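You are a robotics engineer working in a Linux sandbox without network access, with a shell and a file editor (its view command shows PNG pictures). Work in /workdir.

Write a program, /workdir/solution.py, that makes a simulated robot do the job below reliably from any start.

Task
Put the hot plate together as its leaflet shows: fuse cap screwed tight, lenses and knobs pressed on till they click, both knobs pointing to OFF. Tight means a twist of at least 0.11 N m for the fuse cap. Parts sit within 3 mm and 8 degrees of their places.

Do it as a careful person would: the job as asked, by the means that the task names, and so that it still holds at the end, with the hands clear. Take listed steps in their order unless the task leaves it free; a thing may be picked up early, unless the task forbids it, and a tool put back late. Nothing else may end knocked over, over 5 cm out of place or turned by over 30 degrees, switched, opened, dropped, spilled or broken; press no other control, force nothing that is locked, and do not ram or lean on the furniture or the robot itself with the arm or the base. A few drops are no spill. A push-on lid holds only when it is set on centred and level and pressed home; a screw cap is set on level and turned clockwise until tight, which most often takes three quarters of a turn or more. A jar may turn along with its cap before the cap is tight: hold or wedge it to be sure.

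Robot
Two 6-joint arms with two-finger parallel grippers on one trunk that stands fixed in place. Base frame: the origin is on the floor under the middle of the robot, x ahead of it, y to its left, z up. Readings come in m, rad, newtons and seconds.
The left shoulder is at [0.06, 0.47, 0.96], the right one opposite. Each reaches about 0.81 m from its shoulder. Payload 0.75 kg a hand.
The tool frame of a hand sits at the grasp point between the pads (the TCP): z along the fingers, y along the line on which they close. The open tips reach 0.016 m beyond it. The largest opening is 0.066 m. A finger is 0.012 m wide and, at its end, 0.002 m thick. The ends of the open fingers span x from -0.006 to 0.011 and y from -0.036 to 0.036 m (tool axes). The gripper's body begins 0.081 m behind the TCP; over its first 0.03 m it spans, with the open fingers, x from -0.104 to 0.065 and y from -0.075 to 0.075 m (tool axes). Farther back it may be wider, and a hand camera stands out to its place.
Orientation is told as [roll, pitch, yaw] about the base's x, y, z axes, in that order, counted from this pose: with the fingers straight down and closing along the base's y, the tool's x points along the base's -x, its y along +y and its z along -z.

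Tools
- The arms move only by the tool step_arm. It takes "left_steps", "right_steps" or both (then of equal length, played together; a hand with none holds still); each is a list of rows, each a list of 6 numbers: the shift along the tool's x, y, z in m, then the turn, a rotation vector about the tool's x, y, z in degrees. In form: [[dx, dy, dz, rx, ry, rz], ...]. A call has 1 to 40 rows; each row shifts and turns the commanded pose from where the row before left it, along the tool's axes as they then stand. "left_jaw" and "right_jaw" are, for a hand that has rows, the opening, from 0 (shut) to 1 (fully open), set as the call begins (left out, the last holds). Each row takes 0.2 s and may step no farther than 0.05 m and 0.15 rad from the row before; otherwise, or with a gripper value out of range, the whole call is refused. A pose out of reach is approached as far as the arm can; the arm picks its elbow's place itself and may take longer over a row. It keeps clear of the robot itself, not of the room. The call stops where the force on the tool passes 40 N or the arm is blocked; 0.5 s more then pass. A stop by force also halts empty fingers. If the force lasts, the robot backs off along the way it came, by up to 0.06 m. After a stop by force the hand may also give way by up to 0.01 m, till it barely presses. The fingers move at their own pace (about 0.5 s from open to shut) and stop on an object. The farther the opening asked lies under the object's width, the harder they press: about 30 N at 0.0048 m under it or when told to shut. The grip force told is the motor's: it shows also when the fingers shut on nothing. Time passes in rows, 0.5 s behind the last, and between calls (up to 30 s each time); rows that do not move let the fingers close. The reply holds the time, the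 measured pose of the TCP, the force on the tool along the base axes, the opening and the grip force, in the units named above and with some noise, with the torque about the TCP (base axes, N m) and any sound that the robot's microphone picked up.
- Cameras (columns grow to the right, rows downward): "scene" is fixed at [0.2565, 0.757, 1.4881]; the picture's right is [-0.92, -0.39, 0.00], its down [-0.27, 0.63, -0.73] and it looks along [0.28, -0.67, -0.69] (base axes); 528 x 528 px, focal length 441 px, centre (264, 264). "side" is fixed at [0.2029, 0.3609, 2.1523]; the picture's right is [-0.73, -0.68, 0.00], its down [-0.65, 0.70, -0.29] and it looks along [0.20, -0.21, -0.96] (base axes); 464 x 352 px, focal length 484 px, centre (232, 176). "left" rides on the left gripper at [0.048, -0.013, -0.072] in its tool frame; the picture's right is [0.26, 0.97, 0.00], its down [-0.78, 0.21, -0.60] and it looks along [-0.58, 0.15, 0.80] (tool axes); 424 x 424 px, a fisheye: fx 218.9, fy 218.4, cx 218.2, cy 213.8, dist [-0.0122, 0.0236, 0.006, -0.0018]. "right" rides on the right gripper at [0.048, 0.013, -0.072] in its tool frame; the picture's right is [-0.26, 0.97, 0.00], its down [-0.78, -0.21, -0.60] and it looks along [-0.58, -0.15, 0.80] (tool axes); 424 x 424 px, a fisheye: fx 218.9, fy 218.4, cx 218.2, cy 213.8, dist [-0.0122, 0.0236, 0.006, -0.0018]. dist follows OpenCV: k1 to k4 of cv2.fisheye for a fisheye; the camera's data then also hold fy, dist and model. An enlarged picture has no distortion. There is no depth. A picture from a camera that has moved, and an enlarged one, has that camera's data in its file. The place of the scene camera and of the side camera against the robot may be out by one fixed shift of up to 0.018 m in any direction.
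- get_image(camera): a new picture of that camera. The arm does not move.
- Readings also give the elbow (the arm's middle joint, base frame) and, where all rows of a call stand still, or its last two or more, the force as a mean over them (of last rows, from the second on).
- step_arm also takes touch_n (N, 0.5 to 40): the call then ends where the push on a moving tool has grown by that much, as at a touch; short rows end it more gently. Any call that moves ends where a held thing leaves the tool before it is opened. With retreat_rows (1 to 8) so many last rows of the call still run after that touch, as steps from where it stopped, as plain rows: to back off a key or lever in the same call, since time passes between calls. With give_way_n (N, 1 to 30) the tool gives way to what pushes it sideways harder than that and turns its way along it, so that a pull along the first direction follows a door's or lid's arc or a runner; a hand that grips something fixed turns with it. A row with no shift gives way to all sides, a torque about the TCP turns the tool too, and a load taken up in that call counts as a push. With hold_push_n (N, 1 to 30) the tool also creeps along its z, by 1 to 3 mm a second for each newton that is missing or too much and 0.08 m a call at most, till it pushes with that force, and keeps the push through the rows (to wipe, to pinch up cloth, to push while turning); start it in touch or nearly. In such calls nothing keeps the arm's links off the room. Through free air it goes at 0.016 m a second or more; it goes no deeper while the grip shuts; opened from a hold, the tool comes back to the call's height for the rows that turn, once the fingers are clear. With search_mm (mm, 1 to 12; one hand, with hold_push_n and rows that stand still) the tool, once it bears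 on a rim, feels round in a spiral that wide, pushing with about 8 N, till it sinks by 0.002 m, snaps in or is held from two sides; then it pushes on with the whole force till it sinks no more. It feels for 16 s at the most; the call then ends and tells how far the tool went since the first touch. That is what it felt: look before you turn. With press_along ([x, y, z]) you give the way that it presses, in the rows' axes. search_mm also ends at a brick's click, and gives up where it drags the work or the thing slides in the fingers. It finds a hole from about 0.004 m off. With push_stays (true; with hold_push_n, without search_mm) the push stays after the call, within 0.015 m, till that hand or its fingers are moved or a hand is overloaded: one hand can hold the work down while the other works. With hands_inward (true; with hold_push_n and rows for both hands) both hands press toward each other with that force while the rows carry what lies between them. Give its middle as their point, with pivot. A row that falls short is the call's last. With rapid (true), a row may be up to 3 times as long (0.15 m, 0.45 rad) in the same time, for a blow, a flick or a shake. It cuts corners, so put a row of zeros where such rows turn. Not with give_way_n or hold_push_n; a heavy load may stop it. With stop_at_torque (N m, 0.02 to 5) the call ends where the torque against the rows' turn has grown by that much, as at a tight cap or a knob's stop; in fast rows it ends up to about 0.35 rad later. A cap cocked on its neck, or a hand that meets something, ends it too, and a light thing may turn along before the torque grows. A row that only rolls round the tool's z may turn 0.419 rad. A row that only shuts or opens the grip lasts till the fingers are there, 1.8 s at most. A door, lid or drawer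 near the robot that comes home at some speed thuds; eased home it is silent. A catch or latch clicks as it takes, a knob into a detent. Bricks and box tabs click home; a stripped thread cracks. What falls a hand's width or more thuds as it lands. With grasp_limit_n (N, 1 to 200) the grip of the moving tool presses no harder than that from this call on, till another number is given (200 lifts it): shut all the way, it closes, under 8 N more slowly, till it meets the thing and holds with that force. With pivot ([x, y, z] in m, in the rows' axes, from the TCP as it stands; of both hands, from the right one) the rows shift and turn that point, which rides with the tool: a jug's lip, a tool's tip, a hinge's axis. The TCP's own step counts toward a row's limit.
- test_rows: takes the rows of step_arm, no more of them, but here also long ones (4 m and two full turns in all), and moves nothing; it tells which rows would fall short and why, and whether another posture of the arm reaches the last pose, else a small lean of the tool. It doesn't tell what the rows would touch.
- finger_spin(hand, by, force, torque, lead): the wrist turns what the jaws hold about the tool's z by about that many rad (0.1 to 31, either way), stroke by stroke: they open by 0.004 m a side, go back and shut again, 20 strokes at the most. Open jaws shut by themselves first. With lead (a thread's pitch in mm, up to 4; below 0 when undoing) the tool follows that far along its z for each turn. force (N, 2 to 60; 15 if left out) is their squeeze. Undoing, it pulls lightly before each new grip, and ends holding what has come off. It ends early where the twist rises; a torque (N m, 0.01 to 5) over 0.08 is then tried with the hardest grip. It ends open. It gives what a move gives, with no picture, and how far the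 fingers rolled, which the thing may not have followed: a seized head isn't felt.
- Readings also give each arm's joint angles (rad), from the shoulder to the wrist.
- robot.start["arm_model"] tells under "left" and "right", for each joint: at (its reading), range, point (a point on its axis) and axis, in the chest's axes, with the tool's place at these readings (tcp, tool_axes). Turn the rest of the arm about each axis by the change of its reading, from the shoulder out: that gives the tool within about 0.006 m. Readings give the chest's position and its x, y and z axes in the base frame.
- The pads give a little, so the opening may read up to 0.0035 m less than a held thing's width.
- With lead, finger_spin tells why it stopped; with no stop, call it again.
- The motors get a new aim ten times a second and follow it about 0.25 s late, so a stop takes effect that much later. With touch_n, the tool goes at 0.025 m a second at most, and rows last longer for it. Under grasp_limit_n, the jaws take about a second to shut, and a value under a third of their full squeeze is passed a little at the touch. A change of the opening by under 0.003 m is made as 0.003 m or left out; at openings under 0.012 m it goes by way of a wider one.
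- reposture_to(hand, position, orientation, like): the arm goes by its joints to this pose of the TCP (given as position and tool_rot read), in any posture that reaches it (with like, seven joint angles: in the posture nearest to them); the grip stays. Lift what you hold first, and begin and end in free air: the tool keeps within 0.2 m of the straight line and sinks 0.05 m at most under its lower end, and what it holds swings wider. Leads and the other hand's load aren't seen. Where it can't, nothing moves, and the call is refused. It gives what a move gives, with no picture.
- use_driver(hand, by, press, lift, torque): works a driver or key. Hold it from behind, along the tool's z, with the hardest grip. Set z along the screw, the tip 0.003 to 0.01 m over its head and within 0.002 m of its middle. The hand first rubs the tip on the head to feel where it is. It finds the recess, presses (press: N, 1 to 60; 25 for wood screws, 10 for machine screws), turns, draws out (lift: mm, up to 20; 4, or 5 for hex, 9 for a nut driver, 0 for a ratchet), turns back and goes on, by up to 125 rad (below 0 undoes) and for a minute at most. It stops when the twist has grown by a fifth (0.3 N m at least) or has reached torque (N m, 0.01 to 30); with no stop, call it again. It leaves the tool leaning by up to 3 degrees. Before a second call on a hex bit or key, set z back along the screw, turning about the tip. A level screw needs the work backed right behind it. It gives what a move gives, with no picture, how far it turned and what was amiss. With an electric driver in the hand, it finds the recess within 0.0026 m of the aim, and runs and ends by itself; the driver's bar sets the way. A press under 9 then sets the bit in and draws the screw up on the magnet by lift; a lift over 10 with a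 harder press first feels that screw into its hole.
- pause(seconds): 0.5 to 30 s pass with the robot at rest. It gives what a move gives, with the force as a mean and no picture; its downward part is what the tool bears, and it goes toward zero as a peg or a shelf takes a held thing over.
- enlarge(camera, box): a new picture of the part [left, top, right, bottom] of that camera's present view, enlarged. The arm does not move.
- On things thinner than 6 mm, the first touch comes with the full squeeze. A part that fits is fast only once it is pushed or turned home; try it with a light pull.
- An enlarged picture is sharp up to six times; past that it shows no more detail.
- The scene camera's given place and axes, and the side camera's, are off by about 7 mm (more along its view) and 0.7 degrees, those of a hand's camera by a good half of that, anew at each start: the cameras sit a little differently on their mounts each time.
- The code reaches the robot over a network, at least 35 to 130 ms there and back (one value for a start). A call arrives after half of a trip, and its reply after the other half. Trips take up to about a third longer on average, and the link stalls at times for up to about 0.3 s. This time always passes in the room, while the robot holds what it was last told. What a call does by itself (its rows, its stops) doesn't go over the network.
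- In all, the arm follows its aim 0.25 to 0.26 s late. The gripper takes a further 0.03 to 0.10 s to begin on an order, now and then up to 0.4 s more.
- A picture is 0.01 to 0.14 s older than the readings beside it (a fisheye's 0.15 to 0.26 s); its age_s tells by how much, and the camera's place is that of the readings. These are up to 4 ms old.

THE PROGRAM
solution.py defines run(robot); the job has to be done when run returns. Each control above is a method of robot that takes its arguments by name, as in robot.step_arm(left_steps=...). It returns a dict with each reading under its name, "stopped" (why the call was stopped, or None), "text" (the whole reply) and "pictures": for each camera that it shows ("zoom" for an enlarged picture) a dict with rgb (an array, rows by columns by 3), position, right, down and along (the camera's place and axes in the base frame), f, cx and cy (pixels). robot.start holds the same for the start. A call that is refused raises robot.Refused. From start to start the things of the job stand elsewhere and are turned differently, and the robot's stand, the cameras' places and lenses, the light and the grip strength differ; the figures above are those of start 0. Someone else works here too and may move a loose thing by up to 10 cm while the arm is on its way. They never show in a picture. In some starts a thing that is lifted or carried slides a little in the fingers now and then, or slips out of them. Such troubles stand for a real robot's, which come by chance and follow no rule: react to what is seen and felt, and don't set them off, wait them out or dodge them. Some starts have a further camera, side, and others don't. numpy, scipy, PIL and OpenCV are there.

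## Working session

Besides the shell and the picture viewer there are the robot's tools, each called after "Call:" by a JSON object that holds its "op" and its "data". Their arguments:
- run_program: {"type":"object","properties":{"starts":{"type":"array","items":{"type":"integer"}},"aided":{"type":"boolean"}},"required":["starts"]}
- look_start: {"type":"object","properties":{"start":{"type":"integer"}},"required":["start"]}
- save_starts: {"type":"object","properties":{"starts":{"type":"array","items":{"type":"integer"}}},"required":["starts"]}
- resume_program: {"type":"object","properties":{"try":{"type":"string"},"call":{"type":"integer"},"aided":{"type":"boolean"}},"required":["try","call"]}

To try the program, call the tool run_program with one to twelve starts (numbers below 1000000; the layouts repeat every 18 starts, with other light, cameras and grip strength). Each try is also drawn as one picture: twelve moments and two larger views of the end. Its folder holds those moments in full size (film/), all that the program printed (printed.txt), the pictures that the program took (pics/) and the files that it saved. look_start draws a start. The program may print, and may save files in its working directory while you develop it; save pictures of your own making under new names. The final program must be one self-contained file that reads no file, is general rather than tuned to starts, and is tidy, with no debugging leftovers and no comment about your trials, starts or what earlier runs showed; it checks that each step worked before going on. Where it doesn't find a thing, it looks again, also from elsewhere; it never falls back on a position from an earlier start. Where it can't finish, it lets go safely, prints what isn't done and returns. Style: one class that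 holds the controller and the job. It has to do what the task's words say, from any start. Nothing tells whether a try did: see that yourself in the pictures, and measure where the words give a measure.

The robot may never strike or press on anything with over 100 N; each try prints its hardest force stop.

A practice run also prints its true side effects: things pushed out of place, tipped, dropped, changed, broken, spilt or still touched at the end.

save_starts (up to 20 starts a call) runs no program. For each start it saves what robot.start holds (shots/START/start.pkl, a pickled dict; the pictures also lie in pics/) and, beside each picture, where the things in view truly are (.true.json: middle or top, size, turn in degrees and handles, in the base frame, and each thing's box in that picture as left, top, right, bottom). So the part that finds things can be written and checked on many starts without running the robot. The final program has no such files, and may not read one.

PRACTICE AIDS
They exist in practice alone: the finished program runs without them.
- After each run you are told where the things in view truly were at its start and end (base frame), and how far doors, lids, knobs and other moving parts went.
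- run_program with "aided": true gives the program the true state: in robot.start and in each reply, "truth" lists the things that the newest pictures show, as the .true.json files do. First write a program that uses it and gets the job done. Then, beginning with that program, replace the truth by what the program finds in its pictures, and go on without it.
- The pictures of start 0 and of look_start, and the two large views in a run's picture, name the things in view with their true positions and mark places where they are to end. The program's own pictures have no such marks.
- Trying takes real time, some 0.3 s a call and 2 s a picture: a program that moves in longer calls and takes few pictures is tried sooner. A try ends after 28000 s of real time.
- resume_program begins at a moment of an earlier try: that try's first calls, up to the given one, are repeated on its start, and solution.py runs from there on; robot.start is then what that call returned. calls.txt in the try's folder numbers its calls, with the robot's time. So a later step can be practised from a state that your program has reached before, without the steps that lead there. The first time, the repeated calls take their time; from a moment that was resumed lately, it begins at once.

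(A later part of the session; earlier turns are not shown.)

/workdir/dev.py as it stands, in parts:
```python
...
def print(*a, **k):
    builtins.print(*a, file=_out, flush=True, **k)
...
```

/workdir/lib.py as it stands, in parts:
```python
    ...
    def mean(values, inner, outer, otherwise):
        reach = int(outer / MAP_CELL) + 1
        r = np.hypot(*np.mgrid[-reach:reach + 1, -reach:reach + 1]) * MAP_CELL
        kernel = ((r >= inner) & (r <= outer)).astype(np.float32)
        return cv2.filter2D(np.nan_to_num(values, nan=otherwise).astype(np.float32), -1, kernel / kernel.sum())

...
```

Call:
{"op": "run_program", "data": {"starts": [1803,2704,3606,4507,5408,6309,7212,8113,9014,9910,10801,11717], "aided": false}}

```text
start 1803: the program ran to its end; ended at 827 s after 579 calls; force stops 0; side effects: none; picture: runs/037_start1803/film.png
truly, at the start (base frame, m): large chrome bowl middle [0.43, 0.32, 0.768], turned -90.0 degrees; large heating element middle [0.608, 0.32, 0.77], turned -90.0 degrees; small chrome bowl middle [0.414, -0.337, 0.768], turned -9.0 degrees; small heating element middle [0.629, -0.333, 0.77], turned -10.0 degrees; cartridge fuse middle [0.377, 0.025, 0.776], turned -90.0 degrees; control knob middle [0.352, 0.207, 0.763], turned 69.0 degrees; control knob middle [0.352, -0.191, 0.763], turned -105.0 degrees; red lamp lens middle [0.352, 0.057, 0.76], turned -109.0 degrees; red lamp lens middle [0.328, 0.0, 0.748], turned -12.0 degrees; green lamp lens middle [0.457, -0.229, 0.76], turned 88.0 degrees; fuse cap middle [0.376, -0.087, 0.764], turned 69.0 degrees; hot plate middle [0.562, 0.005, 0.788], turned -90.0 degrees; hot plate parts board middle [0.525, 0.005, 0.755], turned -90.0 degrees
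truly, at the end (base frame, m): large chrome bowl middle [0.573, 0.101, 0.806], turned -151.0 degrees; large heating element middle [0.59, 0.1, 0.814], turned -90.0 degrees; small chrome bowl middle [0.572, -0.099, 0.806], turned -38.0 degrees; small heating element middle [0.589, -0.098, 0.814], turned -90.0 degrees; control knob middle [0.461, 0.102, 0.823], turned -91.0 degrees; control knob middle [0.46, -0.098, 0.823], turned -93.0 degrees; red lamp lens middle [0.461, 0.166, 0.82], turned -88.0 degrees; red lamp lens middle [0.46, -0.162, 0.82], turned 8.0 degrees; green lamp lens middle [0.46, -0.03, 0.82], turned 66.0 degrees; fuse cap middle [0.46, 0.028, 0.824], turned -13.0 degrees; folded teal t-shirt middle [0.535, 0.535, 0.771], turned -89.0 degrees; bamboo tray middle [0.5, -0.57, 0.755], turned -90.0 degrees; folded teal t-shirt middle [0.545, 0.539, 0.75], turned -91.0 degrees
The hot plate is put together.

start 2704: the program ran to its end; ended at 809 s after 592 calls; force stops 0; side effects: none; picture: runs/037_start2704/film.png
truly, at the start (base frame, m): large chrome bowl middle [0.38, 0.37, 0.768], turned -90.0 degrees; large heating element middle [0.606, 0.371, 0.766], turned -179.0 degrees; small chrome bowl middle [0.337, -0.277, 0.768], turned -7.0 degrees; small heating element middle [0.558, -0.26, 0.77], turned -90.0 degrees; cartridge fuse middle [0.327, 0.075, 0.776], turned -90.0 degrees; control knob middle [0.329, 0.25, 0.763], turned -65.0 degrees; control knob middle [0.338, -0.068, 0.763], turned 21.0 degrees; red lamp lens middle [0.298, 0.141, 0.76], turned -87.0 degrees; red lamp lens middle [0.317, 0.175, 0.76], turned -48.0 degrees; green lamp lens middle [0.446, -0.358, 0.76], turned -106.0 degrees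; fuse cap middle [0.326, 0.015, 0.764], turned 39.0 degrees; hot plate middle [0.512, 0.055, 0.788], turned -90.0 degrees; hot plate parts board middle [0.475, 0.055, 0.755], turned -90.0 degrees
truly, at the end (base frame, m): large chrome bowl middle [0.523, 0.152, 0.806], turned -101.0 degrees; large heating element middle [0.54, 0.151, 0.814], turned -90.0 degrees; small chrome bowl middle [0.523, -0.05, 0.806], turned -47.0 degrees; small heating element middle [0.54, -0.048, 0.814], turned -90.0 degrees; control knob middle [0.411, 0.152, 0.823], turned -87.0 degrees; control knob middle [0.41, -0.048, 0.823], turned -93.0 degrees; red lamp lens middle [0.41, -0.112, 0.82], turned -107.0 degrees; red lamp lens middle [0.411, 0.216, 0.82], turned -39.0 degrees; green lamp lens middle [0.411, 0.02, 0.82], turned -47.0 degrees; fuse cap middle [0.411, 0.078, 0.824], turned -71.0 degrees; bamboo tray middle [0.45, -0.52, 0.755], turned -90.0 degrees; folded teal t-shirt middle [0.485, 0.585, 0.771], turned -89.0 degrees; folded teal t-shirt middle [0.495, 0.589, 0.75], turned -91.0 degrees; palm brush middle [0.655, -0.47, 0.771], turned -90.0 degrees; scouring salt tub middle [0.655, -0.4, 0.773], turned -90.0 degrees; pan wax tin middle [0.655, -0.545, 0.758], turned -90.0 degrees
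The hot plate is put together.

start 3606: the program ran to its end; ended at 874 s after 658 calls; force stops 0; side effects: none; picture: runs/037_start3606/film.png
truly, at the start (base frame, m): large chrome bowl middle [0.48, 0.37, 0.768], turned -90.0 degrees; large heating element middle [0.658, 0.37, 0.77], turned -90.0 degrees; small chrome bowl middle [0.48, -0.26, 0.768], turned -90.0 degrees; small heating element middle [0.658, -0.26, 0.77], turned -90.0 degrees; cartridge fuse middle [0.427, 0.075, 0.776], turned -90.0 degrees; control knob middle [0.429, 0.25, 0.763], turned -65.0 degrees; control knob middle [0.429, -0.14, 0.763], turned -130.0 degrees; red lamp lens middle [0.397, -0.087, 0.76], turned 147.0 degrees; red lamp lens middle [0.401, 0.035, 0.76], turned 114.0 degrees; fuse cap middle [0.42, -0.017, 0.764], turned 75.0 degrees; hot plate middle [0.612, 0.055, 0.788], turned -90.0 degrees; hot plate parts board middle [0.575, 0.055, 0.755], turned -90.0 degrees; bamboo tray middle [0.55, -0.52, 0.755], turned -90.0 degrees
truly, at the end (base frame, m): large chrome bowl middle [0.623, 0.151, 0.806], turned 0.0 degrees; large heating element middle [0.64, 0.151, 0.814], turned -90.0 degrees; small chrome bowl middle [0.622, -0.049, 0.806], turned -180.0 degrees; small heating element middle [0.639, -0.048, 0.814], turned -91.0 degrees; control knob middle [0.511, 0.152, 0.823], turned -89.0 degrees; control knob middle [0.51, -0.048, 0.823], turned -90.0 degrees; red lamp lens middle [0.509, -0.112, 0.82], turned 137.0 degrees; red lamp lens middle [0.511, 0.216, 0.82], turned 134.0 degrees; green lamp lens middle [0.51, 0.02, 0.82], turned -178.0 degrees; fuse cap middle [0.51, 0.078, 0.824], turned -5.0 degrees; bamboo tray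 middle [0.55, -0.52, 0.755], turned -90.0 degrees; folded teal t-shirt middle [0.585, 0.585, 0.771], turned -89.0 degrees; folded teal t-shirt middle [0.595, 0.589, 0.75], turned -91.0 degrees
large bowl: it lies otherwise than was thought
The hot plate is put together.

start 4507: the program ran to its end; ended at 877 s after 601 calls; force stops 0; side effects: none; picture: runs/037_start4507/film.png
truly, at the start (base frame, m): large chrome bowl middle [0.38, 0.32, 0.768], turned -90.0 degrees; large heating element middle [0.558, 0.32, 0.77], turned -90.0 degrees; small chrome bowl middle [0.38, -0.31, 0.768], turned -90.0 degrees; small heating element middle [0.553, -0.31, 0.77], turned 121.0 degrees; cartridge fuse middle [0.327, 0.025, 0.776], turned -90.0 degrees; control knob middle [0.329, 0.2, 0.763], turned -65.0 degrees; control knob middle [0.311, -0.15, 0.763], turned 156.0 degrees; red lamp lens middle [0.316, 0.116, 0.76], turned 96.0 degrees; red lamp lens middle [0.297, -0.218, 0.76], turned 24.0 degrees; green lamp lens middle [0.307, -0.097, 0.76], turned -106.0 degrees; fuse cap middle [0.301, -0.012, 0.764], turned -91.0 degrees; hot plate middle [0.512, 0.005, 0.788], turned -90.0 degrees; hot plate parts board middle [0.475, 0.005, 0.755], turned -90.0 degrees
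truly, at the end (base frame, m): large chrome bowl middle [0.522, 0.102, 0.806], turned -71.0 degrees; large heating element middle [0.539, 0.103, 0.814], turned -91.0 degrees; small chrome bowl middle [0.52, -0.098, 0.806], turned -60.0 degrees; small heating element middle [0.537, -0.098, 0.814], turned -90.0 degrees; control knob middle [0.41, 0.104, 0.823], turned -90.0 degrees; control knob middle [0.407, -0.096, 0.823], turned -91.0 degrees; red lamp lens middle [0.411, 0.168, 0.82], turned 105.0 degrees; red lamp lens middle [0.407, -0.16, 0.82], turned 12.0 degrees; green lamp lens middle [0.408, -0.028, 0.82], turned -118.0 degrees; fuse cap middle [0.409, 0.03, 0.824], turned -170.0 degrees; folded teal t-shirt middle [0.485, 0.535, 0.771], turned -89.0 degrees; bamboo tray middle [0.45, -0.57, 0.755], turned -90.0 degrees; folded teal t-shirt middle [0.495, 0.539, 0.75], turned -91.0 degrees; scouring salt tub middle [0.655, -0.45, 0.773], turned -90.0 degrees; palm brush middle [0.655, -0.52, 0.771], turned -90.0 degrees; pan wax tin middle [0.655, -0.595, 0.758], turned -90.0 degrees
fuse cap: it lies otherwise than was thought
The hot plate is put together.

start 5408: the program ran to its end; ended at 862 s after 575 calls; force stops 0; side effects: none; picture: runs/037_start5408/film.png
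truly, at the start (base frame, m): large chrome bowl middle [0.38, 0.27, 0.768], turned -90.0 degrees; large heating element middle [0.558, 0.27, 0.77], turned -90.0 degrees; small chrome bowl middle [0.38, -0.36, 0.768], turned -90.0 degrees; small heating element middle [0.558, -0.36, 0.77], turned -90.0 degrees; cartridge fuse middle [0.327, -0.025, 0.776], turned -90.0 degrees; control knob middle [0.32, 0.139, 0.763], turned 176.0 degrees; control knob middle [0.297, -0.24, 0.763], turned -20.0 degrees; red lamp lens middle [0.337, -0.076, 0.76], turned 64.0 degrees; red lamp lens middle [0.333, 0.046, 0.76], turned -132.0 degrees; green lamp lens middle [0.345, -0.187, 0.76], turned 49.0 degrees; fuse cap middle [0.326, -0.124, 0.764], turned -79.0 degrees; hot plate middle [0.512, -0.045, 0.788], turned -90.0 degrees; hot plate parts board middle [0.475, -0.045, 0.755], turned -90.0 degrees
truly, at the end (base frame, m): large chrome bowl middle [0.522, 0.051, 0.806], turned -90.0 degrees; large heating element middle [0.54, 0.052, 0.814], turned -90.0 degrees; small chrome bowl middle [0.523, -0.149, 0.806], turned -89.0 degrees; small heating element middle [0.54, -0.149, 0.814], turned -90.0 degrees; control knob middle [0.411, 0.051, 0.823], turned -90.0 degrees; control knob middle [0.411, -0.149, 0.823], turned -92.0 degrees; red lamp lens middle [0.411, -0.213, 0.82], turned 76.0 degrees; red lamp lens middle [0.411, 0.115, 0.82], turned -162.0 degrees; green lamp lens middle [0.411, -0.081, 0.82], turned 98.0 degrees; fuse cap middle [0.411, -0.023, 0.825], turned -60.0 degrees; folded teal t-shirt middle [0.485, 0.486, 0.771], turned -89.0 degrees; folded teal t-shirt middle [0.495, 0.49, 0.75], turned -91.0 degrees; bamboo tray middle [0.45, -0.62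, 0.755], turned -90.0 degrees; scouring salt tub middle [0.655, -0.5, 0.773], turned -90.0 degrees; palm brush middle [0.655, -0.57, 0.771], turned -90.0 degrees
large bowl: it lies otherwise than was thought
The hot plate is put together.

start 6309: the program ran to its end; ended at 938 s after 577 calls; force stops 0; side effects: none; picture: runs/037_start6309/film.png
truly, at the start (base frame, m): large chrome bowl middle [0.38, 0.37, 0.768], turned -90.0 degrees; large heating element middle [0.558, 0.37, 0.77], turned -90.0 degrees; small chrome bowl middle [0.379, -0.282, 0.768], turned 120.0 degrees; small heating element middle [0.558, -0.26, 0.77], turned -90.0 degrees; cartridge fuse middle [0.327, 0.075, 0.776], turned -90.0 degrees; control knob middle [0.304, 0.155, 0.763], turned -80.0 degrees; control knob middle [0.307, -0.126, 0.763], turned 87.0 degrees; red lamp lens middle [0.3, 0.099, 0.76], turned -77.0 degrees; red lamp lens middle [0.351, 0.15, 0.76], turned 171.0 degrees; green lamp lens middle [0.327, -0.07, 0.76], turned -90.0 degrees; fuse cap middle [0.343, 0.019, 0.764], turned 32.0 degrees; hot plate middle [0.512, 0.055, 0.788], turned -90.0 degrees; hot plate parts board middle [0.475, 0.055, 0.755], turned -90.0 degrees
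truly, at the end (base frame, m): large chrome bowl middle [0.523, 0.151, 0.806], turned -130.0 degrees; large heating element middle [0.54, 0.152, 0.814], turned -90.0 degrees; small chrome bowl middle [0.524, -0.048, 0.806], turned 79.0 degrees; small heating element middle [0.54, -0.048, 0.814], turned -91.0 degrees; control knob middle [0.411, 0.152, 0.823], turned -90.0 degrees; control knob middle [0.41, -0.048, 0.823], turned -92.0 degrees; red lamp lens middle [0.41, -0.112, 0.82], turned -127.0 degrees; red lamp lens middle [0.411, 0.216, 0.82], turned 130.0 degrees; green lamp lens middle [0.411, 0.02, 0.82], turned -89.0 degrees; fuse cap middle [0.411, 0.078, 0.824], turned -148.0 degrees; bamboo tray middle [0.45, -0.52, 0.755], turned -90.0 degrees; folded teal t-shirt middle [0.485, 0.586, 0.771], turned -89.0 degrees; folded teal t-shirt middle [0.495, 0.59, 0.75], turned -91.0 degrees; palm brush middle [0.655, -0.47, 0.771], turned -90.0 degrees; scouring salt tub middle [0.655, -0.4, 0.773], turned -90.0 degrees; pan wax tin middle [0.655, -0.545, 0.758], turned -90.0 degrees
large bowl: it lies otherwise than was thought
The hot plate is put together.

start 7212: the program ran to its end; ended at 900 s after 588 calls; force stops 0; side effects: none; picture: runs/037_start7212/film.png
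truly, at the start (base frame, m): large chrome bowl middle [0.43, 0.27, 0.768], turned -90.0 degrees; large heating element middle [0.608, 0.27, 0.77], turned -90.0 degrees; small chrome bowl middle [0.451, -0.413, 0.768], turned 91.0 degrees; small heating element middle [0.608, -0.36, 0.77], turned -90.0 degrees; cartridge fuse middle [0.377, -0.025, 0.776], turned -90.0 degrees; control knob middle [0.379, 0.15, 0.763], turned -65.0 degrees; control knob middle [0.355, -0.276, 0.763], turned -115.0 degrees; red lamp lens middle [0.336, -0.13, 0.748], turned 35.0 degrees; red lamp lens middle [0.386, 0.093, 0.76], turned -98.0 degrees; green lamp lens middle [0.351, 0.009, 0.76], turned -125.0 degrees; fuse cap middle [0.53, -0.275, 0.764], turned -90.0 degrees; hot plate middle [0.562, -0.045, 0.788], turned -90.0 degrees; hot plate parts board middle [0.525, -0.045, 0.755], turned -90.0 degrees
truly, at the end (base frame, m): large chrome bowl middle [0.571, 0.05, 0.806], turned -149.0 degrees; large heating element middle [0.587, 0.049, 0.814], turned -89.0 degrees; small chrome bowl middle [0.573, -0.149, 0.806], turned 142.0 degrees; small heating element middle [0.589, -0.15, 0.814], turned -90.0 degrees; control knob middle [0.458, 0.049, 0.823], turned -88.0 degrees; control knob middle [0.46, -0.151, 0.823], turned -90.0 degrees; red lamp lens middle [0.461, -0.215, 0.82], turned -109.0 degrees; red lamp lens middle [0.458, 0.113, 0.82], turned -127.0 degrees; green lamp lens middle [0.46, -0.083, 0.82], turned -135.0 degrees; fuse cap middle [0.459, -0.025, 0.824], turned 151.0 degrees; folded teal t-shirt middle [0.535, 0.486, 0.771], turned -89.0 degrees; folded teal t-shirt middle [0.545, 0.49, 0.75], turned -91.0 degrees; bamboo tray middle [0.5, -0.62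, 0.755], turned -90.0 degrees; scouring salt tub middle [0.705, -0.5, 0.773], turned -90.0 degrees
The hot plate is put together.

start 8113: the program ran to its end; ended at 921 s after 616 calls; force stops 0; side effects: none; picture: runs/037_start8113/film.png
truly, at the start (base frame, m): large chrome bowl middle [0.38, 0.32, 0.768], turned -90.0 degrees; large heating element middle [0.558, 0.32, 0.77], turned -90.0 degrees; small chrome bowl middle [0.38, -0.31, 0.768], turned -90.0 degrees; small heating element middle [0.558, -0.31, 0.77], turned -90.0 degrees; cartridge fuse middle [0.327, 0.025, 0.776], turned -90.0 degrees; control knob middle [0.329, 0.2, 0.763], turned -65.0 degrees; control knob middle [0.302, -0.049, 0.763], turned 141.0 degrees; red lamp lens middle [0.341, 0.124, 0.76], turned -92.0 degrees; red lamp lens middle [0.349, -0.129, 0.76], turned -40.0 degrees; green lamp lens middle [0.391, -0.222, 0.76], turned 101.0 degrees; fuse cap middle [0.549, -0.226, 0.764], turned 73.0 degrees; hot plate middle [0.512, 0.005, 0.788], turned -90.0 degrees; hot plate parts board middle [0.475, 0.005, 0.755], turned -90.0 degrees
truly, at the end (base frame, m): large chrome bowl middle [0.523, 0.102, 0.806], turned -70.0 degrees; large heating element middle [0.54, 0.102, 0.814], turned -90.0 degrees; small chrome bowl middle [0.522, -0.099, 0.806], turned -61.0 degrees; small heating element middle [0.539, -0.1, 0.814], turned -90.0 degrees; control knob middle [0.411, 0.101, 0.823], turned -88.0 degrees; control knob middle [0.411, -0.099, 0.823], turned -91.0 degrees; red lamp lens middle [0.411, 0.165, 0.82], turned -133.0 degrees; red lamp lens middle [0.411, -0.163, 0.82], turned -1.0 degrees; green lamp lens middle [0.411,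 -0.031, 0.82], turned 81.0 degrees; fuse cap middle [0.411, 0.027, 0.824], turned -27.0 degrees; folded teal t-shirt middle [0.485, 0.535, 0.771], turned -89.0 degrees; bamboo tray middle [0.45, -0.57, 0.755], turned -90.0 degrees; folded teal t-shirt middle [0.495, 0.539, 0.75], turned -91.0 degrees; scouring salt tub middle [0.655, -0.45, 0.773], turned -90.0 degrees; palm brush middle [0.655, -0.52, 0.771], turned -90.0 degrees; pan wax tin middle [0.655, -0.595, 0.758], turned -90.0 degrees
The hot plate is put together.

start 9014: the program ran to its end; ended at 938 s after 647 calls; force stops 0; side effects: none; picture: runs/037_start9014/film.png
truly, at the start (base frame, m): large chrome bowl middle [0.43, 0.32, 0.768], turned -90.0 degrees; large heating element middle [0.608, 0.32, 0.77], turned -90.0 degrees; small chrome bowl middle [0.425, -0.33, 0.768], turned -179.0 degrees; small heating element middle [0.62, -0.295, 0.77], turned -177.0 degrees; cartridge fuse middle [0.377, 0.025, 0.776], turned -90.0 degrees; control knob middle [0.391, 0.2, 0.763], turned -11.0 degrees; control knob middle [0.363, -0.214, 0.763], turned 4.0 degrees; red lamp lens middle [0.389, -0.006, 0.76], turned -151.0 degrees; red lamp lens middle [0.324, -0.117, 0.748], turned -28.0 degrees; green lamp lens middle [0.328, -0.325, 0.748], turned 162.0 degrees; fuse cap middle [0.396, -0.151, 0.764], turned -105.0 degrees; hot plate middle [0.562, 0.005, 0.788], turned -90.0 degrees; hot plate parts board middle [0.525, 0.005, 0.755], turned -90.0 degrees; bamboo tray middle [0.5, -0.57, 0.755], turned -90.0 degrees; scouring salt tub middle [0.705, -0.45, 0.773], turned -90.0 degrees
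truly, at the end (base frame, m): large chrome bowl middle [0.572, 0.102, 0.806], turned -120.0 degrees; large heating element middle [0.59, 0.101, 0.814], turned -91.0 degrees; small chrome bowl middle [0.571, -0.099, 0.806], turned -109.0 degrees; small heating element middle [0.589, -0.1, 0.814], turned -90.0 degrees; control knob middle [0.46, 0.102, 0.823], turned -88.0 degrees; control knob middle [0.46, -0.098, 0.823], turned -90.0 degrees; red lamp lens middle [0.461, 0.166, 0.82], turned -172.0 degrees; red lamp lens middle [0.459, -0.162, 0.82], turned 89.0 degrees; green lamp lens middle [0.46, -0.03, 0.82], turned -168.0 degrees; fuse cap middle [0.46, 0.028, 0.825], turned -82.0 degrees; folded teal t-shirt middle [0.535, 0.535, 0.771], turned -89.0 degrees; bamboo tray middle [0.5, -0.57, 0.755], turned -90.0 degrees; folded teal t-shirt middle [0.545, 0.539, 0.75], turned -91.0 degrees; scouring salt tub middle [0.705, -0.45, 0.773], turned -90.0 degrees
large bowl: it lies otherwise than was thought
fuse cap: the hand does not get to its place
The hot plate is put together.

start 9910: the program ran to its end; ended at 976 s after 622 calls; force stops 0; side effects: none; picture: runs/037_start9910/film.png
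truly, at the start (base frame, m): large chrome bowl middle [0.38, 0.32, 0.768], turned -90.0 degrees; large heating element middle [0.558, 0.32, 0.77], turned -90.0 degrees; small chrome bowl middle [0.38, -0.31, 0.768], turned -90.0 degrees; small heating element middle [0.558, -0.31, 0.77], turned -90.0 degrees; cartridge fuse middle [0.327, 0.025, 0.776], turned -90.0 degrees; control knob middle [0.284, 0.2, 0.758], turned -90.0 degrees; control knob middle [0.309, -0.206, 0.763], turned 102.0 degrees; red lamp lens middle [0.299, 0.08, 0.76], turned -104.0 degrees; red lamp lens middle [0.338, 0.212, 0.76], turned -107.0 degrees; green lamp lens middle [0.314, -0.106, 0.76], turned -85.0 degrees; fuse cap middle [0.315, -0.054, 0.764], turned 167.0 degrees; hot plate middle [0.512, 0.005, 0.788], turned -90.0 degrees; hot plate parts board middle [0.475, 0.005, 0.755], turned -90.0 degrees
truly, at the end (base frame, m): large chrome bowl middle [0.522, 0.102, 0.806], turned -130.0 degrees; large heating element middle [0.539, 0.102, 0.814], turned -90.0 degrees; small chrome bowl middle [0.522, -0.097, 0.806], turned -120.0 degrees; small heating element middle [0.539, -0.098, 0.814], turned -90.0 degrees; control knob middle [0.411, 0.103, 0.823], turned -91.0 degrees; control knob middle [0.409, -0.097, 0.823], turned -90.0 degrees; red lamp lens middle [0.409, -0.161, 0.82], turned -134.0 degrees; red lamp lens middle [0.411, 0.167, 0.82], turned -108.0 degrees; green lamp lens middle [0.41, -0.029, 0.82], turned -95.0 degrees; fuse cap middle [0.41, 0.029, 0.824], turned 87.0 degrees; folded teal t-shirt middle [0.485, 0.535, 0.771], turned -89.0 degrees; bamboo tray middle [0.45, -0.57, 0.755], turned -90.0 degrees; folded teal t-shirt middle [0.495, 0.539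, 0.75], turned -91.0 degrees; scouring salt tub middle [0.655, -0.45, 0.773], turned -90.0 degrees; palm brush middle [0.655, -0.52, 0.771], turned -90.0 degrees; pan wax tin middle [0.655, -0.595, 0.758], turned -90.0 degrees
The hot plate is put together.

start 10801: the program ran to its end; ended at 794 s after 598 calls; force stops 0; side effects: none; picture: runs/037_start10801/film.png
truly, at the start (base frame, m): large chrome bowl middle [0.38, 0.32, 0.768], turned -90.0 degrees; large heating element middle [0.558, 0.32, 0.77], turned -90.0 degrees; small chrome bowl middle [0.354, -0.351, 0.768], turned 162.0 degrees; small heating element middle [0.551, -0.302, 0.77], turned 178.0 degrees; cartridge fuse middle [0.327, 0.025, 0.776], turned -90.0 degrees; control knob middle [0.284, 0.205, 0.759], turned 26.0 degrees; control knob middle [0.331, -0.227, 0.763], turned -146.0 degrees; red lamp lens middle [0.339, -0.088, 0.76], turned 131.0 degrees; red lamp lens middle [0.344, -0.004, 0.76], turned -115.0 degrees; green lamp lens middle [0.285, -0.09, 0.748], turned 101.0 degrees; fuse cap middle [0.313, 0.09, 0.764], turned 52.0 degrees; hot plate middle [0.512, 0.005, 0.788], turned -90.0 degrees; hot plate parts board middle [0.475, 0.005, 0.755], turned -90.0 degrees
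truly, at the end (base frame, m): large chrome bowl middle [0.523, 0.1, 0.806], turned -130.0 degrees; large heating element middle [0.54, 0.101, 0.814], turned -90.0 degrees; small chrome bowl middle [0.523, -0.1, 0.806], turned -161.0 degrees; small heating element middle [0.539, -0.101, 0.814], turned -89.0 degrees; control knob middle [0.411, 0.102, 0.823], turned -91.0 degrees; control knob middle [0.41, -0.098, 0.823], turned -94.0 degrees; red lamp lens middle [0.41, -0.162, 0.82], turned 160.0 degrees; red lamp lens middle [0.411, 0.166, 0.82], turned -141.0 degrees; green lamp lens middle [0.41, -0.03, 0.82], turned 149.0 degrees; fuse cap middle [0.411, 0.028, 0.824], turned -27.0 degrees; folded teal t-shirt middle [0.485, 0.535, 0.771], turned -89.0 degrees; bamboo tray middle [0.45, -0.57, 0.755], turned -90.0 degrees; folded teal t-shirt middle [0.495, 0.539, 0.75], turned -91.0 degrees; scouring salt tub middle [0.655, -0.45, 0.773], turned -90.0 degrees; palm brush middle [0.655, -0.52, 0.771], turned -90.0 degrees; pan wax tin middle [0.655, -0.595, 0.758], turned -90.0 degrees
The hot plate is put together.

start 11717: the program ran to its end; ended at 914 s after 646 calls; force stops 0; side effects: none; picture: runs/037_start11717/film.png
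truly, at the start (base frame, m): large chrome bowl middle [0.38, 0.27, 0.768], turned -90.0 degrees; large heating element middle [0.558, 0.27, 0.77], turned -90.0 degrees; small chrome bowl middle [0.38, -0.36, 0.768], turned -90.0 degrees; small heating element middle [0.55, -0.374, 0.77], turned 117.0 degrees; cartridge fuse middle [0.327, -0.025, 0.776], turned -90.0 degrees; control knob middle [0.329, 0.15, 0.763], turned -65.0 degrees; control knob middle [0.311, -0.245, 0.763], turned 127.0 degrees; red lamp lens middle [0.286, -0.014, 0.748], turned 0.0 degrees; red lamp lens middle [0.3, 0.019, 0.76], turned 168.0 degrees; green lamp lens middle [0.297, -0.05, 0.76], turned 57.0 degrees; fuse cap middle [0.302, -0.189, 0.764], turned 76.0 degrees; hot plate middle [0.512, -0.045, 0.788], turned -90.0 degrees; hot plate parts board middle [0.475, -0.045, 0.755], turned -90.0 degrees
truly, at the end (base frame, m): large chrome bowl middle [0.523, 0.052, 0.806], turned -60.0 degrees; large heating element middle [0.539, 0.051, 0.814], turned -90.0 degrees; small chrome bowl middle [0.523, -0.148, 0.806], turned -80.0 degrees; small heating element middle [0.541, -0.148, 0.814], turned -90.0 degrees; control knob middle [0.411, 0.051, 0.823], turned -89.0 degrees; control knob middle [0.411, -0.149, 0.823], turned -90.0 degrees; red lamp lens middle [0.411, -0.213, 0.82], turned -47.0 degrees; red lamp lens middle [0.41, 0.115, 0.82], turned -173.0 degrees; green lamp lens middle [0.411, -0.081, 0.82], turned 37.0 degrees; fuse cap middle [0.411, -0.023, 0.824], turned -12.0 degrees; folded teal t-shirt middle [0.485, 0.486, 0.771], turned -89.0 degrees; folded teal t-shirt middle [0.495, 0.49, 0.75], turned -91.0 degrees; bamboo tray middle [0.45, -0.62, 0.755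], turned -90.0 degrees; scouring salt tub middle [0.655, -0.5, 0.773], turned -90.0 degrees; palm brush middle [0.655, -0.57, 0.771], turned -90.0 degrees; pan wax tin middle [0.655, -0.645, 0.758], turned -90.0 degrees
The hot plate is put together.
```

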